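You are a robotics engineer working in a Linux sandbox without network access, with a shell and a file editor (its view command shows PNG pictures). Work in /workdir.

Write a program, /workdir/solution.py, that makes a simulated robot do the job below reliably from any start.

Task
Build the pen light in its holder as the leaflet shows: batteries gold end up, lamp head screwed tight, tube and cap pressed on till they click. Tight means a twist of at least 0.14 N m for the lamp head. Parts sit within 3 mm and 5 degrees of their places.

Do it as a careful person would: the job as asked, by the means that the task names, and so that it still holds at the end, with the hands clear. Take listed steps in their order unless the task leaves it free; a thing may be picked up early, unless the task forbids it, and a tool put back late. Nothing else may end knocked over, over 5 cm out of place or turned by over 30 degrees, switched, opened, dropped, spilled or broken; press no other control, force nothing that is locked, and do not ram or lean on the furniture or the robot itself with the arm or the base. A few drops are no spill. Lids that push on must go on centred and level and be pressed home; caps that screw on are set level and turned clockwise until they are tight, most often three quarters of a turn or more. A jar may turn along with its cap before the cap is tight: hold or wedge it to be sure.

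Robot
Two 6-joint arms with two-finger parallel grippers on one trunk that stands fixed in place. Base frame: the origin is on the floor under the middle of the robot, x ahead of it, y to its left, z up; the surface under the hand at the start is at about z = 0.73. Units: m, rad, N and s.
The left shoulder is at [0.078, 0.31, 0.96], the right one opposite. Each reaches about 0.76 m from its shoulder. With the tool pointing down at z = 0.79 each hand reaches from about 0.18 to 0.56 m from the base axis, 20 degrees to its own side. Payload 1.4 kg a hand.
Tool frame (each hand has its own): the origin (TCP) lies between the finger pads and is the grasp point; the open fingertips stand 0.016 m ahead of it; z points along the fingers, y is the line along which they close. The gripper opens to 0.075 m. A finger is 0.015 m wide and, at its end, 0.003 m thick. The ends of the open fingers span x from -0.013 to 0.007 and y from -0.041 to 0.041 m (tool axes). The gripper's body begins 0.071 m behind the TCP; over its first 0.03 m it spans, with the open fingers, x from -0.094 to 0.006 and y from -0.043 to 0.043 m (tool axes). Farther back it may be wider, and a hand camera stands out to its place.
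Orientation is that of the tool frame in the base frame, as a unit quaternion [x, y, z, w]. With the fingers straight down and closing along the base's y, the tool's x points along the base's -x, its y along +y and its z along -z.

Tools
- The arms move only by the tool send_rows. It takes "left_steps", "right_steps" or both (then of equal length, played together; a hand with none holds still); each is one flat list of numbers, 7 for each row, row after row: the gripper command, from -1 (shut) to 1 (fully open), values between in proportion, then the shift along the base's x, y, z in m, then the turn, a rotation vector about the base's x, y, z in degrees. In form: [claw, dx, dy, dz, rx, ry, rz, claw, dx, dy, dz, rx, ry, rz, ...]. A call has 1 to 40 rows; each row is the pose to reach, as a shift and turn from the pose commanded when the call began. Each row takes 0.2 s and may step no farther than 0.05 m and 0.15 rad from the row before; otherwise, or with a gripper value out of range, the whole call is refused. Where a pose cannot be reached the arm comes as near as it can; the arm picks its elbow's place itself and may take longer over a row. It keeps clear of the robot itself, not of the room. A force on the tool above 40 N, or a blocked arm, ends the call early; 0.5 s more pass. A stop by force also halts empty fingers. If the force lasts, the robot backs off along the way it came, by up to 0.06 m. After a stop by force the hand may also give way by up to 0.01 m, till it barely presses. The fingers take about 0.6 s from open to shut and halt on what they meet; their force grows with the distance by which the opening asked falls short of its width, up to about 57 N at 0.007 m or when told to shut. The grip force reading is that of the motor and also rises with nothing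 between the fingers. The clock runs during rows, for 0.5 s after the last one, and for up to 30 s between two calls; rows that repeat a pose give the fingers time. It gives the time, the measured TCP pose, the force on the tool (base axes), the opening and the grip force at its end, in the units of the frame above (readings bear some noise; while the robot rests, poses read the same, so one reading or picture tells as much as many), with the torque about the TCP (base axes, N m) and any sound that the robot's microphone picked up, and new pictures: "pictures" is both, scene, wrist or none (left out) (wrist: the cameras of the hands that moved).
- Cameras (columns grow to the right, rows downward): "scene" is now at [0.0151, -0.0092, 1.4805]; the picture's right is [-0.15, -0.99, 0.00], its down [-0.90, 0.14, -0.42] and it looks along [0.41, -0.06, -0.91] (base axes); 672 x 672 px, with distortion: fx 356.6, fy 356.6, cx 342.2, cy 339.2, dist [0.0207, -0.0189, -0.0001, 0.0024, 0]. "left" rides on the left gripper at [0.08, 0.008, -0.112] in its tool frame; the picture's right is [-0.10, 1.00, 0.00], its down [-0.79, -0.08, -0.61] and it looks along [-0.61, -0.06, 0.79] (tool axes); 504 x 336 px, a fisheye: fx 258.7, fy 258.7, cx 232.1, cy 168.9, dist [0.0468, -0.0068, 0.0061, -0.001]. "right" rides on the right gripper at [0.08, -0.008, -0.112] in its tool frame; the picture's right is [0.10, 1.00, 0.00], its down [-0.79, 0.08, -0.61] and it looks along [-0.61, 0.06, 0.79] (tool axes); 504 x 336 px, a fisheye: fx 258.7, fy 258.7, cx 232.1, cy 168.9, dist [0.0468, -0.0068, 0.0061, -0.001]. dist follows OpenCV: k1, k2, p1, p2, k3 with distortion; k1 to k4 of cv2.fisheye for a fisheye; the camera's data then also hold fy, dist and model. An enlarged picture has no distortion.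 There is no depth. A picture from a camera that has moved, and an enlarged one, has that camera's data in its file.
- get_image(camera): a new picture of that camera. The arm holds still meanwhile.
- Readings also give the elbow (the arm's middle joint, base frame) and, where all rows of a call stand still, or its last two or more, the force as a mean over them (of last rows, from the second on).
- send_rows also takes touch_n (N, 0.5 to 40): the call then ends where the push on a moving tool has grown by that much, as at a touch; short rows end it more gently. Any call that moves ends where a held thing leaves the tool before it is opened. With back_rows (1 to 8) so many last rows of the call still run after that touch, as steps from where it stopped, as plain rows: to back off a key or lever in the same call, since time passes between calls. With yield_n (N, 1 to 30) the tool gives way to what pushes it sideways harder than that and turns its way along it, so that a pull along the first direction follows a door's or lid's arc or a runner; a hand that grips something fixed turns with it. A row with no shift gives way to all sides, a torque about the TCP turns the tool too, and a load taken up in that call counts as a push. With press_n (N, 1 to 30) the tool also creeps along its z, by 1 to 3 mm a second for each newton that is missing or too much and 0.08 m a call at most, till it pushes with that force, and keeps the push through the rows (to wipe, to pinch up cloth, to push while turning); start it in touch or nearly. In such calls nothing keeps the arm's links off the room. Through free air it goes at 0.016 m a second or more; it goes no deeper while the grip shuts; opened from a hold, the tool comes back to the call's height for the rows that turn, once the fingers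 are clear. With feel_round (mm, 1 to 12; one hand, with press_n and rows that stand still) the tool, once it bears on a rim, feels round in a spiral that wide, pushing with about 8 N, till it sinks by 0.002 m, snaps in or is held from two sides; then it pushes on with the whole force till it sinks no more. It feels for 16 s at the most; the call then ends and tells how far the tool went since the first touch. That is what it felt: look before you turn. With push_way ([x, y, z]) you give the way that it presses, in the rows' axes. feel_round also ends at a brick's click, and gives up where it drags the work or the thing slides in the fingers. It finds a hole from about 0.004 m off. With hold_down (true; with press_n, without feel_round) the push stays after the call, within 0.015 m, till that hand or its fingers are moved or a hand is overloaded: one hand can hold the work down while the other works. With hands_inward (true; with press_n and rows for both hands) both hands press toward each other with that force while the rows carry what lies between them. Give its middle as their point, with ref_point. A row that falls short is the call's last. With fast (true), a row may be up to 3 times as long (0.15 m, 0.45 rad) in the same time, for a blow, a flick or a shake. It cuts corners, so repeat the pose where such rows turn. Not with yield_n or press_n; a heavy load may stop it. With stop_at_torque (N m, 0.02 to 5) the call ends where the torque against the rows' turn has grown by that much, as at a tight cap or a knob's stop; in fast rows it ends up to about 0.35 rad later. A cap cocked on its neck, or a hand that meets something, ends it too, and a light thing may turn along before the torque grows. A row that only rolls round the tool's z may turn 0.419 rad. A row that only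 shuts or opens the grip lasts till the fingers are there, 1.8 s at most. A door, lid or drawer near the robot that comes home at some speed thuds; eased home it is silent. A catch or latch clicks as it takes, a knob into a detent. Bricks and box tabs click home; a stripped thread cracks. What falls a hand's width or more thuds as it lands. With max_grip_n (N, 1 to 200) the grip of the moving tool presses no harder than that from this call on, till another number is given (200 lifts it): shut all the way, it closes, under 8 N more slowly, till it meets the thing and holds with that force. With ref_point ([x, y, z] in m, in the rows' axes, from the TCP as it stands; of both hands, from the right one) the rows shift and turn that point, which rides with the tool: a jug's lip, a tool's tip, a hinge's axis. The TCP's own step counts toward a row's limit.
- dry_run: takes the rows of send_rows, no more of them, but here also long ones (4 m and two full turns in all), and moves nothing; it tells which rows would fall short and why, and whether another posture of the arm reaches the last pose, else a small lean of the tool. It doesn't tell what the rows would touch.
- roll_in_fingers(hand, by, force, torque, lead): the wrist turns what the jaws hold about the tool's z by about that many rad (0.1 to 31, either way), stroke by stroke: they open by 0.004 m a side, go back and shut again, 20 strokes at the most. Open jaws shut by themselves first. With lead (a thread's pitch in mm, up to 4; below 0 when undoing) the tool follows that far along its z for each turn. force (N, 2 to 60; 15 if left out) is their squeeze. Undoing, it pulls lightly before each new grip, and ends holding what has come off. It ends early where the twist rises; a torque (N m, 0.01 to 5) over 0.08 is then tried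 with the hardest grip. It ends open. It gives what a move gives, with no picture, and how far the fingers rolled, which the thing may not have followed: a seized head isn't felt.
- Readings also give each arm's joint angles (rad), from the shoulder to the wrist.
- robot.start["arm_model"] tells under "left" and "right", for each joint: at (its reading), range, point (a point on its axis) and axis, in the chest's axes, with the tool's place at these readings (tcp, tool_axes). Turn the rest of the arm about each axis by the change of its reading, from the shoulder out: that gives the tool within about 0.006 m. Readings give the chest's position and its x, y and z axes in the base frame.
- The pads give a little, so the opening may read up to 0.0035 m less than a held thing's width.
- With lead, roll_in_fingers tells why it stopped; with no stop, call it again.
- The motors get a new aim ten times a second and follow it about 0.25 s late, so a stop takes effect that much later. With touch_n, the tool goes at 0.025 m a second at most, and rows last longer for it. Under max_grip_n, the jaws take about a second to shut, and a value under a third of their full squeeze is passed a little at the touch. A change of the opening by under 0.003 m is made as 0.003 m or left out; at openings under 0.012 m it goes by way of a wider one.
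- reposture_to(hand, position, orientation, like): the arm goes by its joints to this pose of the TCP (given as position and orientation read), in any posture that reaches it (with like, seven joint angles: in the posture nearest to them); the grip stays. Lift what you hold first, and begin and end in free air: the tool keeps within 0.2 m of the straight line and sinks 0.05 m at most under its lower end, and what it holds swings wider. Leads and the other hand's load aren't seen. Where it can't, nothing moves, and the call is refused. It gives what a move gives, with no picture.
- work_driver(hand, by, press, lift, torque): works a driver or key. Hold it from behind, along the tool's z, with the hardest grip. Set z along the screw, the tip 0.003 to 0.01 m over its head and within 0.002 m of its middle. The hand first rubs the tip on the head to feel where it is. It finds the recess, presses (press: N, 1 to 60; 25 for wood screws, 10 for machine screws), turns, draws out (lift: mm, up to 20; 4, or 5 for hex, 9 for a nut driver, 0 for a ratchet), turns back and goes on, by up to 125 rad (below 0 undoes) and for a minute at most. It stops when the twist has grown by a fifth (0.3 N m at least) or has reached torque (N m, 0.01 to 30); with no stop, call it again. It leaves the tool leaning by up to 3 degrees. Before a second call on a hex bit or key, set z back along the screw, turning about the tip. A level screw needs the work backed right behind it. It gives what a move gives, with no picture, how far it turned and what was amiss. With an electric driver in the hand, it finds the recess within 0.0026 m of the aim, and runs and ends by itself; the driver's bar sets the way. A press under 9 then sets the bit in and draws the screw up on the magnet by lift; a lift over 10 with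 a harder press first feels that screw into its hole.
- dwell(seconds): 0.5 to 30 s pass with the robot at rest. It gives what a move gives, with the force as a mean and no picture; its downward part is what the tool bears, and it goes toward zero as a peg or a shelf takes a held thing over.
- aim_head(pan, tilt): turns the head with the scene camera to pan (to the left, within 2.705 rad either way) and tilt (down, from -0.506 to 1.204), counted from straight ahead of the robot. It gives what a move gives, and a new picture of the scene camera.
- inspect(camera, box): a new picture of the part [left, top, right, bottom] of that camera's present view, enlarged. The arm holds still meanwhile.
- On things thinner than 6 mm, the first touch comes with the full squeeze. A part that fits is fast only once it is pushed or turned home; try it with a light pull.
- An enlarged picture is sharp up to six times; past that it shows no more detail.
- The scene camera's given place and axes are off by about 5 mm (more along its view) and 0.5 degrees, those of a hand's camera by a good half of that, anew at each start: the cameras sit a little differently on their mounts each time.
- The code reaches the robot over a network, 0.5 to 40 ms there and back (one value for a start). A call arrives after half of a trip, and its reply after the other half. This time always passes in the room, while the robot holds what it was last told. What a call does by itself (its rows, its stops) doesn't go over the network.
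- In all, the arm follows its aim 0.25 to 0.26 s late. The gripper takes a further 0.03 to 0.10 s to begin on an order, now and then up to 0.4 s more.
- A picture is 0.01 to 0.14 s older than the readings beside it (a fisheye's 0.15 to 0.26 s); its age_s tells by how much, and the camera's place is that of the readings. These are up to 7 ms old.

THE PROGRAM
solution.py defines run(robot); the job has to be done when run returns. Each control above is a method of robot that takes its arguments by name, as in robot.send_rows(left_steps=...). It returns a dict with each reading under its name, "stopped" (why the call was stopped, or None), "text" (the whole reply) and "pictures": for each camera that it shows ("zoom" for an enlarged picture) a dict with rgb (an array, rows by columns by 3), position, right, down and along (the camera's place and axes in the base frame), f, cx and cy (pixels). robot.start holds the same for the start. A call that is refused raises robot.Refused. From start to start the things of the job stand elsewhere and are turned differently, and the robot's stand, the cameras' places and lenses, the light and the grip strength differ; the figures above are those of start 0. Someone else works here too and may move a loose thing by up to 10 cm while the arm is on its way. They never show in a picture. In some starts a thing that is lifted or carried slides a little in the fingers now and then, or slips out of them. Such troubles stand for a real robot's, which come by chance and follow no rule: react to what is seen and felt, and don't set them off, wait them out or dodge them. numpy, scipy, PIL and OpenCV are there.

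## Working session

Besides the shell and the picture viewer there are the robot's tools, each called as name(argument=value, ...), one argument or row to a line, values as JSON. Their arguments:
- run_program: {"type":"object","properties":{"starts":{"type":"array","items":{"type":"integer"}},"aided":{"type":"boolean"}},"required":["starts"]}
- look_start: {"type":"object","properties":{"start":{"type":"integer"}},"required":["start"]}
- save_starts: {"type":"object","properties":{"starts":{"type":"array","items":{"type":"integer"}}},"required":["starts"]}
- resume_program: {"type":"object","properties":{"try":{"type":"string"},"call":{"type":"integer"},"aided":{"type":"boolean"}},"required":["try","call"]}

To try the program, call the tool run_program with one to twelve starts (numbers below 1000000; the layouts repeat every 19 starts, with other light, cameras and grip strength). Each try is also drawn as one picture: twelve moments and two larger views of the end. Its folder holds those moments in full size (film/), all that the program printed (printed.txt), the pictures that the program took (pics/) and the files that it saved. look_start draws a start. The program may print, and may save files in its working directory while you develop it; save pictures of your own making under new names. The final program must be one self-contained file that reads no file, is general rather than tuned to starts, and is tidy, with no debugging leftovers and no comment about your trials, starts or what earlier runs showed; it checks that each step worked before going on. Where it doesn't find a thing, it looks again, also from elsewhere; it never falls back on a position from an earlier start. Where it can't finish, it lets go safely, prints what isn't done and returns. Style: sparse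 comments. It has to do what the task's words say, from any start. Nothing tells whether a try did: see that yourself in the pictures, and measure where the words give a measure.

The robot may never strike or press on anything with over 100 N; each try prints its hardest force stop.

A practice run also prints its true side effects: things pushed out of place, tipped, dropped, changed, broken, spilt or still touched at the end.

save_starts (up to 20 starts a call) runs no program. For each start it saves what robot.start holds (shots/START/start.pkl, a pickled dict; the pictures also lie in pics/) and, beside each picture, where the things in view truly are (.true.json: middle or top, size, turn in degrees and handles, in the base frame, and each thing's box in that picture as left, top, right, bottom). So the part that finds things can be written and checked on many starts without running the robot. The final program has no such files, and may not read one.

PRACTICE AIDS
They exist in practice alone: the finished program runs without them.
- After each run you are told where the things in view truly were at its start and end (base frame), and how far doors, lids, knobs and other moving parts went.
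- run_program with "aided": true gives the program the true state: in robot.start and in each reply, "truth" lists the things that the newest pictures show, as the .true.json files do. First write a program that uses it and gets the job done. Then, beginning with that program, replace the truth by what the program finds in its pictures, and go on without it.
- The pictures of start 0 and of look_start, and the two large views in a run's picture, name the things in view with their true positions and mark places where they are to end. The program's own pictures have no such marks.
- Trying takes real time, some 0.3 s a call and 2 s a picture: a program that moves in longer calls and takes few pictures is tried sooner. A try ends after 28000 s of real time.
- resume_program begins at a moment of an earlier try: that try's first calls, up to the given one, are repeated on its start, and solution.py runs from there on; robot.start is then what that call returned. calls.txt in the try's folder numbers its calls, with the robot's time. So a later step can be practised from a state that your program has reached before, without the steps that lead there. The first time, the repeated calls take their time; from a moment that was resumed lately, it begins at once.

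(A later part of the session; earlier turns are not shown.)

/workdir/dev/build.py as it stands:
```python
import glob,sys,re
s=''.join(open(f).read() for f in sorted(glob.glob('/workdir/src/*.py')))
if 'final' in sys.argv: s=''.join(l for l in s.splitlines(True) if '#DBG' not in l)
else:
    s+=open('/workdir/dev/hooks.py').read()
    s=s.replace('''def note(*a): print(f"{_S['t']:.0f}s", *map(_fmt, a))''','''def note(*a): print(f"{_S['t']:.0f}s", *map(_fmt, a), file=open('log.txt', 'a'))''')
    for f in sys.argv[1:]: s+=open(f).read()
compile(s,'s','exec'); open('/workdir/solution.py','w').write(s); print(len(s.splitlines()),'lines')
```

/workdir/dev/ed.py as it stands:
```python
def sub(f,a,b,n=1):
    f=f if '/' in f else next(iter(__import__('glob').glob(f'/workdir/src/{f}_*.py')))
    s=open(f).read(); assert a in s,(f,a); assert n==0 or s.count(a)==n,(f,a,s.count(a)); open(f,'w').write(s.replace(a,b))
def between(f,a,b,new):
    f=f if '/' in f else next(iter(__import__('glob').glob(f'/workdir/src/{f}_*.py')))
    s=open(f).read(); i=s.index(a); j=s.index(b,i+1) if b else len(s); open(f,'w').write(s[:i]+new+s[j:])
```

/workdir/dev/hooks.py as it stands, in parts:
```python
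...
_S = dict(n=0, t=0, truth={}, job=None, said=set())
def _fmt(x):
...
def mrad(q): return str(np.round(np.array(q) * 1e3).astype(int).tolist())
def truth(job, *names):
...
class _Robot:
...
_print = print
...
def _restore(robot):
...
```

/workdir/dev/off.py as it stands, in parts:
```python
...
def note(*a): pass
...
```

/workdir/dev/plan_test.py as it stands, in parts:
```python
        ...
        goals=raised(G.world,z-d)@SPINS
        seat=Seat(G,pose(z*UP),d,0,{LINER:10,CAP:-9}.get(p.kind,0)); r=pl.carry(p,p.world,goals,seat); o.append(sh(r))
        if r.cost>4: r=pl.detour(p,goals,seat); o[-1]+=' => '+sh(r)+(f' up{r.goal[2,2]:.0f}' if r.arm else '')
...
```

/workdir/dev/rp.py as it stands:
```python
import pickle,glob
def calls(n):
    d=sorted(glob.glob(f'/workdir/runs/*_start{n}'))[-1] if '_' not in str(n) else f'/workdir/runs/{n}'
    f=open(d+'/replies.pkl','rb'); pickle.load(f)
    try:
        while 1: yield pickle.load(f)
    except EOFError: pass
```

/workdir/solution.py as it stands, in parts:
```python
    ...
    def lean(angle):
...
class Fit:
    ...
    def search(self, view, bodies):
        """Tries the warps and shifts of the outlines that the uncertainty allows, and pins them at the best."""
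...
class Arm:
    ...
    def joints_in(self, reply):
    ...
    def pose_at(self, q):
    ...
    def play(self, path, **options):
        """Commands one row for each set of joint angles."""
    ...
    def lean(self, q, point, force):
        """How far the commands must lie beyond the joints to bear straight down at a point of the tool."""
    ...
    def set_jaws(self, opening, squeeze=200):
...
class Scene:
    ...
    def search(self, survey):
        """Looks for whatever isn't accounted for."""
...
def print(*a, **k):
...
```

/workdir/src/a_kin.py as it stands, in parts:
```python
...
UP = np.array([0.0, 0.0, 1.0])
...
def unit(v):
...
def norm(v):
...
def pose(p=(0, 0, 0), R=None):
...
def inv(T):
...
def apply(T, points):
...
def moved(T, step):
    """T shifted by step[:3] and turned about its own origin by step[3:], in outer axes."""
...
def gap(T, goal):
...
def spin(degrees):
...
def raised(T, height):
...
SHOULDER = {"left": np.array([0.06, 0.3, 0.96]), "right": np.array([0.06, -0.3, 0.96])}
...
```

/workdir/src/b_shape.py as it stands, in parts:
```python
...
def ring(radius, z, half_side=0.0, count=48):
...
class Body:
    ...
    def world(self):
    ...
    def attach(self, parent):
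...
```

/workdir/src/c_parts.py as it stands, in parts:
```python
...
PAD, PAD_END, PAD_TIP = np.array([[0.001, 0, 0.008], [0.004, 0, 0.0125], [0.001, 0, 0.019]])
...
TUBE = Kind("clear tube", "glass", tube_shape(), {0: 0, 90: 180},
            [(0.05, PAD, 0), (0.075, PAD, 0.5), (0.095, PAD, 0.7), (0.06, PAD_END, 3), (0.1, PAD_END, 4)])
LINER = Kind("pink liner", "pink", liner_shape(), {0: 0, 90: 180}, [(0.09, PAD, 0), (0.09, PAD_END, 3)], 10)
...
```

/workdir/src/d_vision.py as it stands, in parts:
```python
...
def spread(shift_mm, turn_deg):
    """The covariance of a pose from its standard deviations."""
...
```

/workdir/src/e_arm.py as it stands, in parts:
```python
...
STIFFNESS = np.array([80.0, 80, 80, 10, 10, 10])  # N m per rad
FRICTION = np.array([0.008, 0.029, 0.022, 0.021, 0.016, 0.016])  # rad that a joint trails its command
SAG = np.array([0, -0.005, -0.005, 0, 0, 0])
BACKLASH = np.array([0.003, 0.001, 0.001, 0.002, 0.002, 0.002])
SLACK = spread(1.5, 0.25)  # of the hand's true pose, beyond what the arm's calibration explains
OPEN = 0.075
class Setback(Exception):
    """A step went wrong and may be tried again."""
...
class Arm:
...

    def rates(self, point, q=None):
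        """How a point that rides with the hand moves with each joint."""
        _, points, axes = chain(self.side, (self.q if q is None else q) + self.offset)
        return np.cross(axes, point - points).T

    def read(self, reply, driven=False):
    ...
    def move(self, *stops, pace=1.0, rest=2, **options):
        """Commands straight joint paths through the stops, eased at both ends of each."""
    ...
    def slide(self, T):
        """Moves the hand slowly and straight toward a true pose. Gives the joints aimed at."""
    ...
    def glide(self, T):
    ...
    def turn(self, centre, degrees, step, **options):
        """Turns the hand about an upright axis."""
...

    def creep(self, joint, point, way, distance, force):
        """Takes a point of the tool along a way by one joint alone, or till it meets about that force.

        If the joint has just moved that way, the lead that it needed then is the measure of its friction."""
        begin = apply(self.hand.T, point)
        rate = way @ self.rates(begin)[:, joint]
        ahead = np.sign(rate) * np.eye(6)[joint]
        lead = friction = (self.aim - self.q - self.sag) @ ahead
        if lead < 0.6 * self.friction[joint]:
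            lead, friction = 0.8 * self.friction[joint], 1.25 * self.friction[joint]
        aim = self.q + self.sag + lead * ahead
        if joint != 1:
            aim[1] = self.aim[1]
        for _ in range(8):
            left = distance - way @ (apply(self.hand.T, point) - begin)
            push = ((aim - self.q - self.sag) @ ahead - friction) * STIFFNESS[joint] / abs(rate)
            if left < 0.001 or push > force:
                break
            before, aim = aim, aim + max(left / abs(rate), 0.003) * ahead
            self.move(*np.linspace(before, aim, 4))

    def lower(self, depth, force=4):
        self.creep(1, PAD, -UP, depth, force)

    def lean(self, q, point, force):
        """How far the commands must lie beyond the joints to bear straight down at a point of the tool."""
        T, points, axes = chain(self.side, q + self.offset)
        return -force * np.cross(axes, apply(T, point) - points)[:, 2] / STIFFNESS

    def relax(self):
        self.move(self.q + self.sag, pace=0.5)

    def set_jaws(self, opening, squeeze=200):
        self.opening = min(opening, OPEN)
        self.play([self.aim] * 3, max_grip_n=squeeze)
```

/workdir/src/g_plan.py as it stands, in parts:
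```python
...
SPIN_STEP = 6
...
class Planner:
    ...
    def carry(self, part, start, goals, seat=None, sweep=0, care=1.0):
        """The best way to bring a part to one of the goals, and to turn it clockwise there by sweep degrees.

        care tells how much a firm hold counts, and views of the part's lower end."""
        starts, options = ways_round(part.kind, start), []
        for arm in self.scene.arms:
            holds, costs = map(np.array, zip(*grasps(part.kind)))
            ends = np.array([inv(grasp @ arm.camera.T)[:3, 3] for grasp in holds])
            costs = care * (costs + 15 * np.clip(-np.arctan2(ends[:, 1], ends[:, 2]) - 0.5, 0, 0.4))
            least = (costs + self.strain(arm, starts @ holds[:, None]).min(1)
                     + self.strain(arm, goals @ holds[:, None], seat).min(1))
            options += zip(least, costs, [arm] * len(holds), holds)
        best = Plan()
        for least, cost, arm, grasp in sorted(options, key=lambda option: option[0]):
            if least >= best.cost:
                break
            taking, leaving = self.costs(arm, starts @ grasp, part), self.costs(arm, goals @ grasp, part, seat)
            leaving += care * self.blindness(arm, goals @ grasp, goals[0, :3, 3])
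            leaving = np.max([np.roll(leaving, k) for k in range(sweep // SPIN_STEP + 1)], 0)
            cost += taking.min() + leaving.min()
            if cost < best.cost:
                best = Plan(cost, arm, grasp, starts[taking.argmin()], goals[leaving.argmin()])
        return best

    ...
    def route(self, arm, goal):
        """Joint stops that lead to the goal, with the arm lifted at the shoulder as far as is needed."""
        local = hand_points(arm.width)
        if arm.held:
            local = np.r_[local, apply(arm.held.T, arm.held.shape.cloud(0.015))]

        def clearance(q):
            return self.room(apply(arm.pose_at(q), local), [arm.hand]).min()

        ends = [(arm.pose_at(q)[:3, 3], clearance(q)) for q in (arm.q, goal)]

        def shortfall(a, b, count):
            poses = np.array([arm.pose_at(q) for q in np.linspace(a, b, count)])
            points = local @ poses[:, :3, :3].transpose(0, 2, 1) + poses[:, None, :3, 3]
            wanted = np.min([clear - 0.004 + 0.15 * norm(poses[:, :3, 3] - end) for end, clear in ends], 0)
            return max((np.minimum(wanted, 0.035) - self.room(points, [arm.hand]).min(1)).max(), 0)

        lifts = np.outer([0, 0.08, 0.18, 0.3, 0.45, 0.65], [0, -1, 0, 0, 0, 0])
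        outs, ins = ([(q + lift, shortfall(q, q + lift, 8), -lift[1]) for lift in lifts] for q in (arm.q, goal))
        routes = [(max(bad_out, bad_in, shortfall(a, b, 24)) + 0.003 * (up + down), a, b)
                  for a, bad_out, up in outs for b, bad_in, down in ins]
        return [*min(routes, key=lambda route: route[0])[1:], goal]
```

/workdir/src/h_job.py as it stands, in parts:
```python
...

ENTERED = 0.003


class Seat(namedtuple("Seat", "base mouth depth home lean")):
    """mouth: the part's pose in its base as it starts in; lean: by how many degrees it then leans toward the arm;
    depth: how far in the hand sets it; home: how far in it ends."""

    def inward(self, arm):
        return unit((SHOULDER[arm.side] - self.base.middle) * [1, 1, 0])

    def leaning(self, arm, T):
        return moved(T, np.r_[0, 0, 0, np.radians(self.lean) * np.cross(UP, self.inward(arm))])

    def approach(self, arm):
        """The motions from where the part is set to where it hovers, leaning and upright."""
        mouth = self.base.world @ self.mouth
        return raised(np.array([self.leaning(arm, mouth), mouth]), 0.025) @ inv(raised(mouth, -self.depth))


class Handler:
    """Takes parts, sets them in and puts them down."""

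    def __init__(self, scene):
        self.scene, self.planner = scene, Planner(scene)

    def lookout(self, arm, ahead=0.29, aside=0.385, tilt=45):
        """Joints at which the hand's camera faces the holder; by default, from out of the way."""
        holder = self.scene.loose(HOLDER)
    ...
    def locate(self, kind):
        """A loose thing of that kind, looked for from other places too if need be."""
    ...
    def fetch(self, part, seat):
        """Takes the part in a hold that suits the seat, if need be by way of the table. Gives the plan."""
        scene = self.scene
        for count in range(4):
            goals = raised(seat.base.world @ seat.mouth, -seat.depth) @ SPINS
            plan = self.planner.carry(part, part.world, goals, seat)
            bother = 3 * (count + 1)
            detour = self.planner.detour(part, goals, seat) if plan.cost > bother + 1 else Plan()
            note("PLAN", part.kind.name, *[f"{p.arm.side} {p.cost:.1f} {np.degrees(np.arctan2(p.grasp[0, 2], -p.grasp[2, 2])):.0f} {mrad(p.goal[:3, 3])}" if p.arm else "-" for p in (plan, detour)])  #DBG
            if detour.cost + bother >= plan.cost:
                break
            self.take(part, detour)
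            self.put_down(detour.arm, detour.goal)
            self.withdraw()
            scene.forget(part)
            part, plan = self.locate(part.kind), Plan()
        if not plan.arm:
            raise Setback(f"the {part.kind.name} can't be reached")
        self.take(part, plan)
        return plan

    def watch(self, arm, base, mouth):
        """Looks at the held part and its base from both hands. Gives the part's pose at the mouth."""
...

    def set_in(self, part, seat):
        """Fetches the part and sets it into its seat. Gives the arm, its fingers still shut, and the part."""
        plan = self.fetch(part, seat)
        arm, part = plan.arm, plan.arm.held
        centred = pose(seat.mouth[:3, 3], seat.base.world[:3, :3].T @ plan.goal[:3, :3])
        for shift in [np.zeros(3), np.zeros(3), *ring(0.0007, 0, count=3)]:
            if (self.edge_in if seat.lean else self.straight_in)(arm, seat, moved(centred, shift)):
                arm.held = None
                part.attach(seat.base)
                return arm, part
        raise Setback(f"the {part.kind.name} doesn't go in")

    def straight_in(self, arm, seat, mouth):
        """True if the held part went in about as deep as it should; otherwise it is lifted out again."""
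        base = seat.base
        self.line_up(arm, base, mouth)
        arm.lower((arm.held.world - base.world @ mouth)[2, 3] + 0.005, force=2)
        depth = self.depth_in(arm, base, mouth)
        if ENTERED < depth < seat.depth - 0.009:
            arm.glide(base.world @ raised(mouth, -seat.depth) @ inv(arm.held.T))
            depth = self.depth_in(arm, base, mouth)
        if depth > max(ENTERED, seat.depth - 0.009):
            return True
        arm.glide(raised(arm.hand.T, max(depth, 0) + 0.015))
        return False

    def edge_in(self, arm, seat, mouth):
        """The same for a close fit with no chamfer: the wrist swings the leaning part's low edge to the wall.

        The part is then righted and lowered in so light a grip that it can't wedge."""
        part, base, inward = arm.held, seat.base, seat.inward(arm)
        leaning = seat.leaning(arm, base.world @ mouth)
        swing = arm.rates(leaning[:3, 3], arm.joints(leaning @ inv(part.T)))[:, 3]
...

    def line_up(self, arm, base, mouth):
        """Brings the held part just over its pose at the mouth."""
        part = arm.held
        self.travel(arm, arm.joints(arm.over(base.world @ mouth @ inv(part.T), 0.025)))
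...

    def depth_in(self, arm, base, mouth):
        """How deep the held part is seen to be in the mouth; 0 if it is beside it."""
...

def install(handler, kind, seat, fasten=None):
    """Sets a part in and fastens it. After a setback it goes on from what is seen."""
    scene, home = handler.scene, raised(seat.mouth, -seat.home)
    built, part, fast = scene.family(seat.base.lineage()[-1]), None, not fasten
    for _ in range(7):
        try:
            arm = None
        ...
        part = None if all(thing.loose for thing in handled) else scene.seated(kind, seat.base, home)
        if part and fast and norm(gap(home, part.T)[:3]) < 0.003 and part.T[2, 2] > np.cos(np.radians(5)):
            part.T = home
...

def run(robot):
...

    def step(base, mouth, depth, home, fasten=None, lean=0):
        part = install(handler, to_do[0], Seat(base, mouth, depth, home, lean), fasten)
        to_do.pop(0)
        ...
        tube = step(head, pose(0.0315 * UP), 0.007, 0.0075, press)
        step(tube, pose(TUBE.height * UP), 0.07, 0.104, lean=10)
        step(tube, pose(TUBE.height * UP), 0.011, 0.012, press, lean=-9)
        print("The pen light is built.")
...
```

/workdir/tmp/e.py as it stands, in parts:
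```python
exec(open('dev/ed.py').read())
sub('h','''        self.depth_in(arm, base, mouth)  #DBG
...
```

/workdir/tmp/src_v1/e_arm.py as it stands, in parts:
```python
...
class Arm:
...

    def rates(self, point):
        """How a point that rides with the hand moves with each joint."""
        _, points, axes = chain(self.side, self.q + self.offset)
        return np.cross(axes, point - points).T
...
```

```bash
cd /workdir && cat > dev/exp15.py <<'EOF'

def run(robot):
    robot=_Robot(robot); H,tube=_restore(robot); S=H.scene
    for a in S.arms: a.friction=a.friction.copy(); a.friction[1]=FRICTION[1]; a.sag[1]=SAG[1]
    def tr():
        t=_S['truth']; t=t['things'] if isinstance(t,dict) else t; x={y['name']:y for y in t}
        return x['pink liner']['yaw']-x['clear tube']['yaw'], x['clear tube']['centre'][2]
    try:
        seat=Seat(tube, pose(TUBE.height * UP), 0.07, 0.104,0)
        plan=H.fetch(H.locate(LINER),seat); arm=plan.arm; base=tube
        centred = pose(seat.mouth[:3, 3], seat.base.world[:3, :3].T @ plan.goal[:3, :3])
        for sp in (12,12,12,6,6,-6,-6,0,0,-12,-18):
            mouth=spin(sp)@centred
            H.line_up(arm,base,mouth); T=H.watch(arm,base,mouth)
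            arm.lower(T[2,3]+0.006,force=1)
            d=H.depth_in(arm,base,mouth)
            _print(sp,tr(),_fmt(T[:3,3]),_fmt(T[:2,2]*.0573),_fmt(float(d)))
            arm.glide(raised(arm.hand.T,0.02))
    except Exception: _print(_tb.format_exc()[-200:])
EOF
python3 dev/build.py tmp/state_*LINER.py dev/exp15.py
```

```text
1778 lines
```

resume_program(
  try="029_start5",
  call=348,
  aided=true,
)

```text
start 5: the program ran to its end; ended at 1766 s after 458 calls; force stops 0; side effects: pen grip tipped; pen liner pink is still touched; picture: runs/045_start5/film.png
truly, at the start (base frame, m): slim battery middle [0.558, 0.211, 0.757], turned -98.0 degrees; slim battery middle [0.552, 0.171, 0.757], turned -98.0 degrees; slim battery middle [0.547, 0.132, 0.757], turned -98.0 degrees; pink liner middle [0.506, -0.054, 0.78], turned 3.0 degrees; lamp head middle [0.534, 0.05, 0.748], turned 77.0 degrees; clear tube middle [0.617, -0.145, 0.747], turned 94.0 degrees; end cap middle [0.469, -0.107, 0.739], turned 176.0 degrees; blue liner middle [0.54, -0.28, 0.79], turned -90.0 degrees; pen light grip middle [0.585, -0.05, 0.777], turned -90.0 degrees; peg block middle [0.585, -0.28, 0.744], turned -90.0 degrees; small parcel middle [0.605, 0.42, 0.76], turned -6.0 degrees; battery block middle [0.552, 0.171, 0.739], turned -98.0 degrees
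truly, at the end (base frame, m): pink liner middle [0.603, -0.035, 1.053], turned -16.0 degrees; lamp head middle [0.535, -0.148, 0.768], turned -65.0 degrees; clear tube middle [0.495, -0.194, 0.757], turned -47.0 degrees; end cap middle [0.469, -0.107, 0.739], turned 176.0 degrees; pen light grip middle [0.567, -0.111, 0.777], turned 90.0 degrees; small parcel middle [0.605, 0.42, 0.76], turned -6.0 degrees; blue liner middle [0.54, -0.28, 0.79], turned -90.0 degrees; battery block middle [0.548, 0.168, 0.739], turned -99.0 degrees; leaflet middle [0.908, 0.024, 0.863], turned -103.0 degrees; peg block middle [0.585, -0.28, 0.744], turned -90.0 degrees
12 (-30.0, 0.889) [0.3 0.0 2.2] [-0.3 -0.3] 8.8mm
12 (-30.0, 0.889) [0.3 -0.2 -0.1] [0.1 -0.3] 6.7mm
12 (-30.0, 0.889) [-0.3 0.2 2.6] [0.1 0.1] 9.2mm
6 (-35.0, 0.889) [0.7 -0.1 4.5] [-0.5 0.1] 7.4mm
6 (-36.0, 0.889) [-0.1 -0.3 3.6] [-0.4 0.3] 7.0mm
-6 (-48.0, 0.889) [0.0 -0.2 4.7] [-0.6 -0.0] 0.4mm
-6 (-48.0, 0.943) [-0.5 0.5 -0.1] [-0.0 -0.6] 0.2mm
0 (-45.0, 0.921) [1.4 -13.5 -0.7] [2.9 0.6] 3.3mm
0 (-44.0, 0.921) [-0.5 -1.2 1.6] [-0.9 -0.2] -0.9mm
-12 (-57.0, 0.922) [-2.3 0.9 1.0] [-3.3 -1.0] -2.1mm
^^^^^^^
  File "solution.py", line 1479, in watch
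    raise Setback(f"the {base.kind.name} is not seen under the {part.kind.name}")
<run_path>.Setback: the clear tube is not seen under the pink liner
```

```bash
cd /workdir && python3 - <<'EOF'
exec(open('dev/ed.py').read())
f='dev/exp15.py'
sub(f,"x['clear tube']['centre'][2]","x['clear tube']['yaw'],x['clear tube']['centre'][2]")
between(f,'        for sp in','    except','''        for sp,tw in ((-6,-15),(0,-15),(-3,15)):
            mouth=spin(sp)@centred
            H.line_up(arm,base,mouth); T=H.watch(arm,base,mouth)
            arm.lower(T[2,3]+0.006,force=1)
            def look(w):
                d=H.depth_in(arm,base,mouth); T=inv(base.world@mouth)@arm.held.world
                _print(w,tr(),_fmt(T[:3,3]),_fmt(T[:2,2]*.0573)); return d
            d=look(sp)
            for k in range(3):
                if d>.003: break
                arm.turn(arm.held.world[:3,3],tw,1.5,force=1); d=look(' tw'); arm.relax(); tw=-tw
            if d<.003: break
            arm.slide(raised(arm.hand.T,-0.02)); d=look(' down')
            arm.glide(raised(arm.hand.T,d+0.015)); look(' up')
''')
EOF
python3 dev/build.py tmp/state_*LINER.py dev/exp15.py
```

```text
1785 lines
```

resume_program(
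  try="029_start5",
  call=348,
  aided=true,
)

```text
start 5: the program ran to its end; ended at 935 s after 52 calls; force stops 0; side effects: pen liner pink is still touched; picture: runs/046_start5/film.png
truly, at the start (base frame, m): slim battery middle [0.558, 0.211, 0.757], turned -98.0 degrees; slim battery middle [0.552, 0.171, 0.757], turned -98.0 degrees; slim battery middle [0.547, 0.132, 0.757], turned -98.0 degrees; pink liner middle [0.506, -0.054, 0.78], turned 3.0 degrees; lamp head middle [0.534, 0.05, 0.748], turned 77.0 degrees; clear tube middle [0.617, -0.145, 0.747], turned 94.0 degrees; end cap middle [0.469, -0.107, 0.739], turned 176.0 degrees; blue liner middle [0.54, -0.28, 0.79], turned -90.0 degrees; pen light grip middle [0.585, -0.05, 0.777], turned -90.0 degrees; peg block middle [0.585, -0.28, 0.744], turned -90.0 degrees; small parcel middle [0.605, 0.42, 0.76], turned -6.0 degrees; battery block middle [0.552, 0.171, 0.739], turned -98.0 degrees
truly, at the end (base frame, m): pink liner middle [0.586, -0.051, 0.991], turned -22.0 degrees; lamp head middle [0.585, -0.05, 0.827], turned 75.0 degrees; clear tube middle [0.585, -0.05, 0.889], turned 26.0 degrees; end cap middle [0.469, -0.107, 0.739], turned 176.0 degrees; pen light grip middle [0.585, -0.05, 0.778], turned -92.0 degrees; blue liner middle [0.54, -0.28, 0.79], turned -90.0 degrees; battery block middle [0.548, 0.168, 0.739], turned -99.0 degrees; peg block middle [0.585, -0.28, 0.744], turned -90.0 degrees; small parcel middle [0.605, 0.42, 0.76], turned -6.0 degrees; leaflet middle [0.908, 0.024, 0.863], turned -103.0 degrees
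-6 (-48.0, 40.0, 0.889) [-0.5 0.1 -0.5] [0.4 -0.7]
 tw (-48.0, 26.0, 0.889) [-0.7 0.7 -0.2] [0.4 -0.8]
 tw (-48.0, 40.0, 0.889) [-0.2 0.1 -0.4] [0.7 -1.0]
 tw (-48.0, 26.0, 0.889) [-0.9 1.0 -0.4] [0.5 -0.8]
```

```bash
cd /workdir && cat > tmp/t.py <<'EOF'
import sys,re,glob
exec(open('solution.py').read())
for t in _STATES:
    class R: start={'time':t}
    H,tube=_restore(R()); W=tube.world
    print(t, np.round(W[:3,3],3), 'model yaw', np.degrees(np.arctan2(W[1,0],W[0,0])))
EOF
python3 tmp/t.py; grep -h "PLAN clear" runs/029_start[057]/log.txt
python3 - <<'EOF'
exec(open('dev/ed.py').read())
f='dev/exp15.py'
between(f,'            for k in range(3):','            if d<.003','''            arm.set_jaws(0,15)
            start=arm.q+arm.sag; start[1]+=arm.friction[1]; lean=arm.lean(arm.q,arm.held.T[:3,3],1); z=arm.hand.T[2,3]
            for F in np.arange(1.5,16,1.5):
                if d>.003 or arm.hand.T[2,3]<z-.008: break
                arm.play(start+np.outer([F-1,F-.5,F,F,F],lean))
            arm.relax(); d=look(f' F{F}')
''')
sub(f,"((-6,-15),(0,-15),(-3,15))","((-6,-15),(0,-15),(-3,15),(-8,0),(2,0))")
sub(f,"arm.slide(raised(arm.hand.T,-0.02))","arm.slide(raised(arm.hand.T,-min(.02,.07-d)))")
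EOF
python3 dev/build.py tmp/state_*LINER.py dev/exp15.py
```

```text
787 [ 0.539 -0.153  0.833] model yaw -0.8517553556785633
837 [ 0.591 -0.04   0.833] model yaw -0.7331741473295647
699 [ 0.543 -0.094  0.833] model yaw 0.17724204362788204
688s PLAN clear tube right 2.0 -60 [538, -153, 834] -
650s PLAN clear tube right 1.4 -48 [590, -41, 834] -
669s PLAN clear tube right 1.7 -56 [590, -40, 834] -
625s PLAN clear tube right 0.0 80 [542, -94, 834] -
1788 lines
```

resume_program(
  try="029_start5",
  call=348,
  aided=true,
)

```text
start 5: the program ran to its end; ended at 930 s after 52 calls; force stops 0; side effects: pen liner pink is still touched; picture: runs/047_start5/film.png
truly, at the start (base frame, m): slim battery middle [0.558, 0.211, 0.757], turned -98.0 degrees; slim battery middle [0.552, 0.171, 0.757], turned -98.0 degrees; slim battery middle [0.547, 0.132, 0.757], turned -98.0 degrees; pink liner middle [0.506, -0.054, 0.78], turned 3.0 degrees; lamp head middle [0.534, 0.05, 0.748], turned 77.0 degrees; clear tube middle [0.617, -0.145, 0.747], turned 94.0 degrees; end cap middle [0.469, -0.107, 0.739], turned 176.0 degrees; blue liner middle [0.54, -0.28, 0.79], turned -90.0 degrees; pen light grip middle [0.585, -0.05, 0.777], turned -90.0 degrees; peg block middle [0.585, -0.28, 0.744], turned -90.0 degrees; small parcel middle [0.605, 0.42, 0.76], turned -6.0 degrees; battery block middle [0.552, 0.171, 0.739], turned -98.0 degrees
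truly, at the end (base frame, m): pink liner middle [0.587, -0.049, 0.991], turned -7.0 degrees; lamp head middle [0.586, -0.05, 0.828], turned 76.0 degrees; clear tube middle [0.586, -0.049, 0.889], turned 40.0 degrees; end cap middle [0.469, -0.107, 0.739], turned 176.0 degrees; pen light grip middle [0.585, -0.05, 0.778], turned -91.0 degrees; blue liner middle [0.54, -0.28, 0.79], turned -90.0 degrees; battery block middle [0.548, 0.168, 0.739], turned -99.0 degrees; peg block middle [0.585, -0.28, 0.744], turned -90.0 degrees; small parcel middle [0.605, 0.42, 0.76], turned -6.0 degrees; leaflet middle [0.908, 0.024, 0.863], turned -103.0 degrees
-6 (-47.0, 40.0, 0.889) [-0.7 0.3 -0.3] [0.2 -0.7]
 F15.0 (-47.0, 40.0, 0.889) [-0.6 0.3 -0.2] [0.4 -0.9]
```

```bash
cd /workdir && python3 dev/build.py tmp/state_*.py >/dev/null; cat > tmp/t.py <<'EOF'
import sys,re,glob; sys.path.insert(0,'dev')
from rp import calls
exec(open('solution.py').read())
def truthyaw(run):
    for n,k,r in calls(run):
        t=r.get('truth'); t=t['things'] if isinstance(t,dict) else t
        for y in t or []:
            if y['name']=='clear tube': return y['yaw'],y['tilt']
for f,aided in (('029_start0_LINER','044_start0'),('029_start5_LINER','043_start5'),('029_start7_LINER','036_start7'),('029_start2_CAP','033_start2'),('028_start14_CAP','035_start14')):
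    t=int(re.search(r'_STATES\[(\d+)',open(f'tmp/state_{f}.py').read()).group(1))
    class R: start={'time':t}
    H,tube=_restore(R()); run=f.rsplit('_',1)[0]
    L=[l.split() for l in open(f'runs/{run}/log.txt')]; p=[l for l in L if l[1:3]==['PLAN','clear']][-1]; side=p[4]; arm=H.scene.arms[side=='right']
    ts={k:[int(l[0][:-1]) for l in L if l[1]==k and int(l[0][:-1])>int(p[0][:-1])][0] for k in ('width','depth','pressed')}
    o=[]
    for n,k,r in calls(run):
        for key,tt in ts.items():
            if n=='send_rows' and round(r['time'])==tt:
                T=arm.pose_at(arm.joints_in(r)); y=T[:3,1]; o.append(f"{key} yaw {np.degrees(np.arctan2(y[1],y[0])):.1f} incl {np.degrees(np.arcsin(y[2])):.1f} w{r[side+'_width']}")
    _print(run,truthyaw(aided),*o)
EOF
python3 tmp/t.py
```

```text
029_start0 (-100.0, 0) width yaw 142.1 incl -13.0 w0.0325 depth yaw 4.9 incl -0.2 w0.0325 pressed yaw 4.9 incl -0.4 w0.0323
029_start5 (40.0, 0) width yaw 84.0 incl -6.0 w0.0328 depth yaw -1.1 incl 0.1 w0.0328 pressed yaw -0.7 incl -1.0 w0.0325
029_start7 (-161.0, 0) width yaw 115.0 incl 6.1 w0.0332 depth yaw 113.7 incl 0.0 w0.0332 pressed yaw 113.8 incl 0.1 w0.033
029_start2 (-178.0, 180) width yaw 9.9 incl 11.9 w0.0333 depth yaw 94.3 incl -0.7 w0.0333 pressed yaw 94.3 incl -0.4 w0.0331Traceback (most recent call last):
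  File "/workdir/tmp/t.py", line 20, in <module>
    _print(run,truthyaw(aided),*o)
               ~~~~~~~~^^^^^^^
  File "/workdir/tmp/t.py", line 5, in truthyaw
    for n,k,r in calls(run):
                 ~~~~~^^^^^
  File "/workdir/dev/rp.py", line 4, in calls
    f=open(d+'/replies.pkl','rb'); pickle.load(f)
FileNotFoundError: [Errno 2] No such file or directory: '/workdir/runs/035_start14/replies.pkl'
```

```bash
cd /workdir && dev/s 029 | grep -o "\(bat\|head\|tube\|liner\|cap\) .* w[0-9.]*" | sed 's/ .* w/ /' | sort | awk '{a[$1]=a[$1]" "$2} END{for(k in a)print k,a[k]}'
python3 - <<'EOF'
exec(open('dev/ed.py').read())
f='dev/exp15.py'
between(f,'        for sp,tw in','    except','''        for sp,ax,sq in ((-6,0,20),(-3,1,20),(0,0,10),(-6,1,10),(-8,0,20),(2,1,20)):
            mouth=spin(sp)@centred
            H.line_up(arm,base,mouth); T=H.watch(arm,base,mouth)
            arm.lower(T[2,3]+0.006,force=1)
            def look(w):
                d=H.depth_in(arm,base,mouth); T=inv(base.world@pose(mouth[:3,3]))@arm.held.world
                _print(w,tr(),_fmt(T[:3,3]),_fmt(T[:2,2]*.0573),mrad(arm.aim-arm.q)); return d
            d=look(sp); arm.set_jaws(0,sq)
            axis=[seat.inward(arm),np.cross(UP,seat.inward(arm))][ax]
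            for k in range(3):
                if d>.003: break
                arm.slide(moved(arm.held.world,np.r_[0,0,.002,np.radians(4)*axis])@inv(arm.held.T)); look(' tilt')
                if (inv(base.world)@arm.held.world)[2,2]<np.cos(.06): break
            arm.glide(raised(arm.hand.T,max(d,0)+0.008)); look(' up')
            if tr()[2]>.891: break
''')
EOF
python3 dev/build.py tmp/state_*LINER.py dev/exp15.py
```

```text
bat  9.1 9.2 9.2 9.2 9.3 9.4 9.4 9.4 9.4 9.5 9.5 9.5 9.5 9.5 9.5 9.5 9.6 9.6
cap  
liner  26.9 26.9 26.9 26.9 26.9 26.9 27.0 27.0 27.0 27.0 27.0 27.0 27.0 27.1 27.1 27.1 27.1 27.1 27.2 27.3 27.3 27.3 27.5 27.6 27.7
tube   32.5 32.8 33.0 33.0 33.2 33.3 33.3
head    36.7 36.7 37.0 37.2 37.2 37.4
1786 lines
```

resume_program(
  try="029_start5",
  call=348,
  aided=true,
)

```text
start 5: the program ran to its end; ended at 1164 s after 213 calls; force stops 0; side effects: pen liner pink is still touched; picture: runs/048_start5/film.png
truly, at the start (base frame, m): slim battery middle [0.558, 0.211, 0.757], turned -98.0 degrees; slim battery middle [0.552, 0.171, 0.757], turned -98.0 degrees; slim battery middle [0.547, 0.132, 0.757], turned -98.0 degrees; pink liner middle [0.506, -0.054, 0.78], turned 3.0 degrees; lamp head middle [0.534, 0.05, 0.748], turned 77.0 degrees; clear tube middle [0.617, -0.145, 0.747], turned 94.0 degrees; end cap middle [0.469, -0.107, 0.739], turned 176.0 degrees; blue liner middle [0.54, -0.28, 0.79], turned -90.0 degrees; pen light grip middle [0.585, -0.05, 0.777], turned -90.0 degrees; peg block middle [0.585, -0.28, 0.744], turned -90.0 degrees; small parcel middle [0.605, 0.42, 0.76], turned -6.0 degrees; battery block middle [0.552, 0.171, 0.739], turned -98.0 degrees
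truly, at the end (base frame, m): pink liner middle [0.581, -0.052, 1.009], turned 1.0 degrees; lamp head middle [0.585, -0.05, 0.827], turned 77.0 degrees; clear tube middle [0.585, -0.05, 0.889], turned 42.0 degrees; end cap middle [0.469, -0.107, 0.739], turned 176.0 degrees; pen light grip middle [0.585, -0.05, 0.777], turned -90.0 degrees; blue liner middle [0.54, -0.28, 0.79], turned -90.0 degrees; small parcel middle [0.605, 0.42, 0.76], turned -6.0 degrees; battery block middle [0.548, 0.168, 0.739], turned -99.0 degrees; peg block middle [0.585, -0.28, 0.744], turned -90.0 degrees; leaflet middle [0.908, 0.024, 0.863], turned -103.0 degrees
-6 (-48.0, 40.0, 0.889) [-0.4 -0.2 -0.6] [0.4 -0.7] [0, 26, -13, -2, 2, 1]
 tilt (-48.0, 41.0, 0.889) [-0.5 0.2 -0.1] [0.1 1.4] [6, 23, -30, 6, -39, -20]
 tilt (-48.0, 41.0, 0.889) [-2.2 3.5 2.0] [-2.2 5.2] [10, 27, -28, 9, -21, -13]
 up (-48.0, 41.0, 0.889) [0.1 4.3 14.4] [-2.9 5.0] [0, 28, -29, 20, 2, 1]
-3 (-45.0, 41.0, 0.889) [-0.5 0.0 -0.4] [0.3 0.1] [0, 35, -18, 0, 4, 1]
 tilt (-45.0, 41.0, 0.889) [-0.3 -0.5 0.0] [-1.4 0.1] [2, -35, 23, -44, -1, -2]
 tilt (-46.0, 41.0, 0.889) [2.3 0.9 1.4] [-4.5 -1.0] [2, -35, 18, -26, -3, -3]
 up (-46.0, 41.0, 0.889) [2.9 1.8 14.4] [-4.6 -1.4] [0, 25, -23, 13, 4, 1]
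0 (-41.0, 41.0, 0.889) [-1.1 0.4 -0.4] [0.6 -0.4] [0, 33, -13, 2, 2, 1]
 tilt (-41.0, 41.0, 0.889) [-1.2 -0.4 0.4] [-1.5 2.6] [7, 26, -36, 19, -20, -8]
 tilt (-41.0, 41.0, 0.889) [-4.3 -2.4 5.5] [-4.8 5.0] [7, 25, -23, 13, -16, -15]
 up (-41.0, 41.0, 0.889) [-2.7 -2.1 18.1] [-5.4 4.6] [0, 26, -26, 16, 2, 1]
-6 (-47.0, 41.0, 0.889) [-1.2 0.1 -0.2] [0.1 0.4] [-2, 44, -4, 5, 0, 0]
 tilt (-48.0, 42.0, 0.889) [-0.7 -0.3 0.1] [-0.5 1.2] [1, -35, 19, -35, -7, -4]
 tilt (-48.0, 42.0, 0.889) [-1.7 0.4 0.5] [-4.1 -0.7] [1, -33, 13, -20, -6, -3]
 up (-48.0, 42.0, 0.889) [-2.0 -1.5 13.6] [-5.2 -1.8] [-2, 24, -21, 14, 0, 0]
-8 (-50.0, 42.0, 0.889) [-0.9 -0.0 -0.3] [0.3 -0.3] [-1, 45, -7, 8, 3, 1]
 tilt (-50.0, 42.0, 0.889) [-0.5 -0.4 0.1] [-0.6 1.5] [9, 26, -28, -1, -41, -26]
 tilt (-49.0, 42.0, 0.889) [-0.8 0.2 1.0] [-2.0 5.8] [10, 25, -27, -10, -19, -9]
 up (-49.0, 42.0, 0.889) [-2.3 1.9 7.8] [-2.2 5.8] [-1, 25, -25, 18, 3, 1]
2 (-41.0, 42.0, 0.889) [-0.5 -0.1 -0.4] [0.6 -0.1] [1, 29, -14, -5, 1, 1]
 tilt (-41.0, 42.0, 0.889) [-0.0 -0.9 0.1] [-2.8 -1.8] [2, -32, 11, -20, -1, -1]
 tilt (-41.0, 42.0, 0.889) [0.5 -0.1 2.9] [-6.7 -3.5] [1, -33, 19, -29, -1, -1]
 up (-41.0, 42.0, 0.889) [3.0 1.0 14.8] [-7.2 -4.0] [1, 6, -25, 20, 1, 1]
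```

```bash
cd /workdir && cat > tmp/e.py <<'EOF'
exec(open('dev/ed.py').read())
between('h','ENTERED = 0.003','class Handler:','''ENTERED = 0.003
TRIAL_TURNS = [0, 15, 7, 22, 15, 0]  # degrees clockwise: a close fit binds when turned some ways
TRIAL_SHIFTS = [*np.zeros((3, 3)), *ring(0.0005, 0, count=3)]


def leaning(arm, T, degrees):
    """The pose leant toward the arm."""
    inward = unit((SHOULDER[arm.side] - T[:3, 3]) * [1, 1, 0])
    return moved(T, np.r_[0, 0, 0, np.radians(degrees) * np.cross(UP, inward)])


class Seat(namedtuple("Seat", "base mouth depth home")):
    """mouth: the part's pose in its base as it starts in; depth: how far the hand sets it in; home: where it ends."""

    def approach(self, arm):
        """The motions from where the part is set to where it hovers, upright and leaning."""
        mouth = self.base.world @ self.mouth
        return raised(np.array([mouth, leaning(arm, mouth, 10)]), 0.025) @ inv(raised(mouth, -self.depth))


''')
between('h','    def set_in(self, part, seat):','    def line_up(','''    def set_in(self, part, seat):
        """Fetches the part and sets it into its seat. Gives the arm, its fingers still shut, and the part."""
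        plan = self.fetch(part, seat)
        arm, part, base = plan.arm, plan.arm.held, seat.base
        centred = pose(seat.mouth[:3, 3], base.world[:3, :3].T @ plan.goal[:3, :3])
        for turn, shift in zip(TRIAL_TURNS, TRIAL_SHIFTS):
            mouth = moved(centred @ spin(-turn), shift)
            self.line_up(arm, base, mouth)
            arm.lower((part.world - base.world @ mouth)[2, 3] + 0.006, force=1.5)
            depth = self.depth_in(arm, base, mouth)
            for _ in range(2):
                if ENTERED < depth < seat.depth - 0.009:
                    arm.slide(base.world @ raised(mouth, -seat.depth) @ inv(part.T))
                    depth = self.depth_in(arm, base, mouth)
            if depth > np.clip(seat.depth - 0.009, ENTERED, 0.01):
                arm.held = None
                part.attach(base)
                return arm, part
            self.peel_off(arm, base, mouth, depth)
        raise Setback(f"the {part.kind.name} doesn't go in")

    def peel_off(self, arm, base, mouth, depth):
        """Tips the held part off the mouth: where it binds, a straight lift would take the pen along."""
        part = arm.held
        for degrees in (10, 6):
            arm.slide(raised(leaning(arm, part.world, degrees), max(depth, 0) + 0.004) @ inv(part.T))
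            depth = self.depth_in(arm, base, mouth)
            if depth < -0.002 or part.world[:3, 2] @ base.world[:3, 2] < np.cos(np.radians(4)):
                break
        arm.glide(raised(arm.hand.T, 0.012))

''')
sub('h','''plan = self.planner.carry(part, part.world, goals, seat)''','''plan = self.planner.carry(part, part.world, goals, seat, max(TRIAL_TURNS))''')
sub('h','''fasten=None, lean=0):
        part = install(handler, to_do[0], Seat(base, mouth, depth, home, lean), fasten)''','''fasten=None):
        part = install(handler, to_do[0], Seat(base, mouth, depth, home), fasten)
        note(truth(handler, "tube", "liner", "cap"))  #DBG''')
sub('h',', lean=10)',')')
sub('h',', lean=-9)',')')
sub('g','range(sweep // SPIN_STEP + 1)','range(round(sweep / SPIN_STEP) + 1)')
sub('e','''    def rates(self, point, q=None):''','''    def rates(self, point):''')
sub('e','(self.q if q is None else q) + self.offset','self.q + self.offset')
between('e','    def creep(','    def lean(','''    def lower(self, depth, force=4):
        """Lowers the tool by the shoulder alone, or till it meets about that force.

        If the shoulder has just gone down, the lead that it needed then is the measure of its friction."""
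        begin = apply(self.hand.T, PAD)
        rate = -self.rates(begin)[2, 1]
        lead = friction = (self.aim - self.q - self.sag)[1]
        if lead < 0.6 * FRICTION[1]:
            lead, friction = 0.8 * FRICTION[1], 1.25 * FRICTION[1]
        aim = self.q + self.sag + lead * SHOULDER_DOWN
        for _ in range(8):
            left = apply(self.hand.T, PAD)[2] - begin[2] + depth
            if left < 0.001 or (aim - self.q - self.sag)[1] > friction + force * rate / STIFFNESS[1]:
                break
            before, aim = aim, aim + max(left / rate, 0.003) * SHOULDER_DOWN
            self.move(*np.linspace(before, aim, 4))

''')
sub('e','''SLACK = spread(''','''SHOULDER_DOWN = np.eye(6)[1]
SLACK = spread(''')
sub('g','[0, -1, 0, 0, 0, 0]','-SHOULDER_DOWN')
EOF
python3 tmp/e.py && python3 dev/build.py && sed -i 's/d,0,{LINER:10,CAP:-9}.get(p.kind,0)); r=pl.carry(p,p.world,goals,seat)/d,0); r=pl.carry(p,p.world,goals,seat,22)/; s/o\[3:\]/o/' dev/plan_test.py && (timeout 560 python3 dev/plan_test.py 0 1 2 4 5 6 7 8 11 15 16 18); grep -h "seated" runs/029*/log.txt runs/028*/log.txt | awk '$6+0>15 && $6+0<30' | cut -d' ' -f4- | paste -s
```

```text
1726 lines
 0 r  0.0 t  16 h 37 | l  0.0 t  48 h 15 | r  4.4 t  72 h 64 => l  0.0 t 124 h 50 up0 | r  0.4 t  36 h 90 | r  0.2 t  48 h 13 17.2
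 1 r  0.0 t  28 h 37 | l  0.0 t  28 h 15 | r  0.1 t  76 h 50 | r  1.3 t  48 h 90 | l  0.2 t  48 h 13 0.9
 2 l  0.0 t  28 h 37 | l  0.0 t  36 h 15 | l  9.0 t  88 h 50 => l  0.0 t 100 h 50 up0 | r  1.3 t  48 h 90 | r  0.2 t  48 h 13 10.6
 4 r  0.0 t  24 h 15 | ----------------- => r  0.2 t 132 h 95 up0 | r  1.0 t  44 h 90 | l  0.2 t  48 h 13 27.6
 5 l  0.0 t  44 h 37 | r  0.0 t  32 h 15 | r  0.6 t  76 h 50 | r  1.6 t  52 h 90 | r  0.2 t  48 h 13 0.9
 6 r  0.0 t  20 h 37 | r  0.0 t  32 h 15 | r  0.0 t  68 h 50 | r  0.7 t  40 h 90 | r  0.2 t  28 h 13 0.9
 7 r  0.0 t  16 h 15 | r  0.1 t  72 h 50 | r  0.7 t  40 h 90 | r  0.2 t  48 h 13 0.7
 8 r  0.0 t  24 h 37 | r  0.0 t  24 h 15 | r  1.0 t  80 h 50 | r  1.3 t  48 h 90 | l  0.2 t  48 h 13 0.9
11 r  0.0 t  24 h 37 | r  0.3 t  44 h 15 | r  0.1 t  72 h 50 | r  0.4 t  36 h 90 | r  0.2 t  28 h 13 0.9
15 r  0.0 t  48 h 37 | l  0.0 t  48 h 15 | r  0.0 t  84 h 50 | r  2.5 t  64 h 90 | r  4.8 t  52 h 13 => r  1.6 t  52 h 17 up0 29.7
16 l  0.0 t  36 h 37 | r  0.0 t  24 h 15 | l  0.1 t  76 h 50 | r  1.1 t  44 h 90 | r  0.2 t  48 h 13 0.9
18 r  0.0 t  28 h 37 | r  0.0 t  28 h 15 | r  2.3 t  72 h 50 | r  1.8 t  52 h 90 | l  0.2 t  48 h 13 1.2
[-0.3 0.3 23.8] [0.2 0.1]	[-0.1 0.0 23.8] [0.2 -0.2]	[0.1 0.2 23.7] [-0.0 0.4]	[0.3 0.1 21.2] [-0.5 0.7]	[0.0 0.0 24.0] [0.0 0.0]	[0.2 -0.1 22.1] [-0.0 0.0]	[-0.0 0.1 23.8] [0.1 0.1]	[-0.1 0.1 23.8] [0.2 0.2]
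```

```bash
cd /workdir && cat > tmp/e.py <<'EOF'
exec(open('dev/ed.py').read())
sub('h','TRIAL_TURNS = [0, 15, 7, 22, 15, 0]  # degrees clockwise: a close fit binds when turned some ways','TRIAL_TURNS = np.array([0, 2, 1, 3, 2, 0]) / 3')
sub('h','''"base mouth depth home")):
    """mouth: the part's pose in its base as it starts in; depth: how far the hand sets it in; home: where it ends."""
''','''"base mouth depth home turn")):
    """mouth: the part's pose in its base as it starts in; depth: how far the hand sets it in; home: where it ends.

    turn: by up to how many degrees it is turned between tries, as a close fit binds in some places."""
''')
sub('h','spin(-turn)','spin(-turn * seat.turn)')
sub('h','max(TRIAL_TURNS)','seat.turn')
sub('h','fasten=None):\n        part = install(handler, to_do[0], Seat(base, mouth, depth, home)','fasten=None, turn=0):\n        part = install(handler, to_do[0], Seat(base, mouth, depth, home, turn)')
sub('h','0.07, 0.104)','0.07, 0.104, turn=22)')
sub('h','0.011, 0.012, press)','0.011, 0.012, press, turn=22)')
sub('h','''        if part and fast and norm(gap(home, part.T)[:3]) < 0.003 and''','''        if part and fast and norm(gap(home, part.T)[:3]) < within and''')
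sub('h','''None, not fasten
''','''None, not fasten
    within = 0.005 if fasten is press else 0.003  # a click tells the depth better than a picture
''')
sub('dev/plan_test.py','d,0); r=pl.carry(p,p.world,goals,seat,22)','d,0,22*(z>.1)); r=pl.carry(p,p.world,goals,seat,seat.turn)')
EOF
python3 tmp/e.py && python3 dev/build.py && (time timeout 570 python3 dev/mock.py 1) 2>&1 | tail -12 | cut -c1-200
```

```text
1729 lines
33s PRINT Stopped: no holder is to be seen. Not fitted: battery, battery, battery, lamp head, clear tube, pink liner, end cap.
33s cpu 1
Stopped: no holder is to be seen. Not fitted: battery, battery, battery, lamp head, clear tube, pink liner, end cap.

real	0m1.669s
user	0m1.768s
sys	0m0.105s
```

```bash
cd /workdir && cat dev/mock.py | cut -c1-220 | head -40
```

```text
# runs the built solution.py on a kinematic stand-in, to catch plain errors
import os,sys
exec(open('/workdir/dev/off.py').read().split("if __name__")[0])
class Mock(Off):
    class Refused(Exception): pass
    def __init__(s,n):
        Off.__init__(s,n); s.r={k:v for k,v in s.start.items() if k!='pictures'}; s.r.update(stopped=None,text=''); s.T={}
        for side in SIDES:
            j=s.r[side+'_joint angles']; m=1 if side=='right' else -1; s.T[side]=tool_pose(side,np.array([m*j[0],j[1],j[3],j[4],m*(np.pi/2-j[5]),m*j[6]]))
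    def send_rows(s,**k):
        for side in SIDES:
            if side+'_steps' not in k: continue
            rows=np.reshape(k[side+'_steps'],(-1,7)); T0=P=s.T[side]; assert 0<len(rows)<=40
            for r in rows:
                T=moved(T0,np.r_[r[1:4],np.radians(r[4:])]); g=gap(P,T); P=T; assert norm(g[:3])<=.05 and norm(g[3:])<=.15 and abs(r[0])<=1,g
            s.T[side]=T; q=joints_for(side,T); m=1 if side=='right' else -1
            s.r[side+'_joint angles']=[m*q[0],q[1],0,q[2],q[3],np.pi/2-m*q[4],m*q[5]]; s.r[side+'_width']=max((r[0]+1)/2*.075,G['_S'].get('w',0)); s.r['time']+=.5+.2*len(rows); s.r[side+'_position']=T[:3,3]
        return dict(s.r)
    def inspect(s,camera,box): return {**Off.inspect(s,camera,box),**s.r}
    def dwell(s,seconds): return dict(s.r)
    def reposture_to(s,**k): return dict(s.r)
os.chdir('/workdir'); m=Mock(int(sys.argv[1]) if len(sys.argv)>1 else 0); G={}
exec(compile(open('solution.py').read(),'/workdir/solution.py','exec'),G)
os.makedirs('tmp/mock',exist_ok=True); os.chdir('tmp/mock'); os.system('rm -f *')
G['FRICTION']*=0.02
c=G['Scene'].confirm; G['Scene'].confirm=lambda self,view,*g,**k: c(self,view,*g,**k) if view[0].camera.name=='scene' and m.r['time']<15 else True
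if os.path.exists('/workdir/dev/mock_extra.py'): exec(open('/workdir/dev/mock_extra.py').read())
G['run'](m); os.system('tail -n 2 log.txt')
```

run_program(
  starts=[8],
  aided=true,
)

```text
start 8: the program ran to its end; ended at 1558 s after 669 calls; force stops 0; side effects: none; picture: runs/049_start8/film.png
truly, at the start (base frame, m): slim battery middle [0.399, 0.156, 0.757], turned -52.0 degrees; slim battery middle [0.423, 0.125, 0.757], turned -52.0 degrees; slim battery middle [0.448, 0.093, 0.757], turned -52.0 degrees; pink liner middle [0.685, -0.092, 0.78], turned 57.0 degrees; lamp head middle [0.623, -0.203, 0.748], turned 30.0 degrees; clear tube middle [0.483, -0.172, 0.747], turned 175.0 degrees; end cap middle [0.413, -0.019, 0.739], turned 171.0 degrees; battery block middle [0.423, 0.125, 0.739], turned -52.0 degrees; blue liner middle [0.49, -0.28, 0.79], turned -90.0 degrees; pen light grip middle [0.535, -0.05, 0.777], turned -90.0 degrees; peg block middle [0.535, -0.28, 0.744], turned -90.0 degrees; small parcel middle [0.555, 0.42, 0.76], turned -6.0 degrees
truly, at the end (base frame, m): slim battery middle [0.542, -0.05, 0.803], turned -66.0 degrees; slim battery middle [0.53, -0.043, 0.803], turned -56.0 degrees; slim battery middle [0.532, -0.056, 0.803], turned -70.0 degrees; pink liner middle [0.536, -0.049, 0.89], turned 78.0 degrees; lamp head middle [0.535, -0.05, 0.827], turned 53.0 degrees; clear tube middle [0.535, -0.05, 0.889], turned -110.0 degrees; end cap middle [0.536, -0.049, 0.942], turned -169.0 degrees; blue liner middle [0.49, -0.28, 0.79], turned -90.0 degrees; small parcel middle [0.555, 0.42, 0.76], turned -6.0 degrees; peg block middle [0.535, -0.28, 0.744], turned -90.0 degrees; battery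 block middle [0.423, 0.125, 0.739], turned -52.0 degrees; small parcel middle [0.575, -0.53, 0.76], turned 7.0 degrees
Looking again: the clear tube slipped out of the fingers.
Looking again: the left arm: stopped in row 21 (left hand): the arm was blocked; the commanded pose is now the measured one.
Looking again: the end cap doesn't click.
Looking again: the end cap doesn't click.
Looking again: the end cap doesn't click.
Looking again: the end cap doesn't click.
Looking again: the end cap doesn't click.
Looking again: the end cap doesn't click.
Stopped: the end cap could not be fitted. Not fitted: end cap.
```

```bash
cd /workdir && dev/s; grep TRUE runs/049*/log.txt | tail -1
```

```text
049_start8 
  12s bat R 0.0 28: m2 w9.5 m11 d9.2 d21.8 g1/.04/.0 
  113s bat L 0.0 32: m3 w9.2 m9 d6.3 d25.8 g1/1/.0 
  207s bat R 0.0 24: m1 w9.5 m6 d6.7 d17.9 g1/1/1 
  277s head R 0.0 24: m3 w37.2 m7 d5.9 f0.06 tw15:0.27>0.27 0.28 0.28 0.37 ok[0.2 -0.1 -12.0] 
  715s tube L 3.8 -60: m2 w33.3 <the clear tube slipped out of the fingers.> !v55l !v56r !v57s NOT[0.0 0.0 24.0] 
  763s tube L 5.2 -56 L 1.2 -68: m4 w33.0 
  879s tube R 0.0 72: m3 w32.8 m8 d5.5 F12 ok[-0.0 -0.1 24.0] 
  958s liner R 1.4 48: m1 w27.3 m11 d6.7 d71.8 ok[-0.1 0.9 7.9] 
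  1049s cap L 0.2 48: m3 w38.6 m8 d9.6 {stopped in row 21 (left hand): the arm was blocked; the commanded pose} <the left arm: stopped in row 21 (left hand): the arm was blocked; the commanded pose is no> F30 ok[0.2 -0.7 100.4] <the end cap doesn't click.> F36 ok[0.5 -0.0 100.5] <the end cap doesn't click.> F36 ok[0.7 0.2 100.5] <the end cap doesn't click.> F36 ok[0.3 0.6 100.6] <the end cap doesn't click.> F36 ok[0.2 0.5 100.6] <the end cap doesn't click.> F36 ok[0.5 0.4 100.5] <the end cap doesn't click.> F36 ok[0.5 0.5 100.6] <Stopped: the end cap could not be fitted. Not fitted: end cap.> 1557s
1049s TRUE tube [535, -50, 889] y-111 t180 iner [535, -49, 890] y77 t0 cap [413, -19, 739] y171 t0
```

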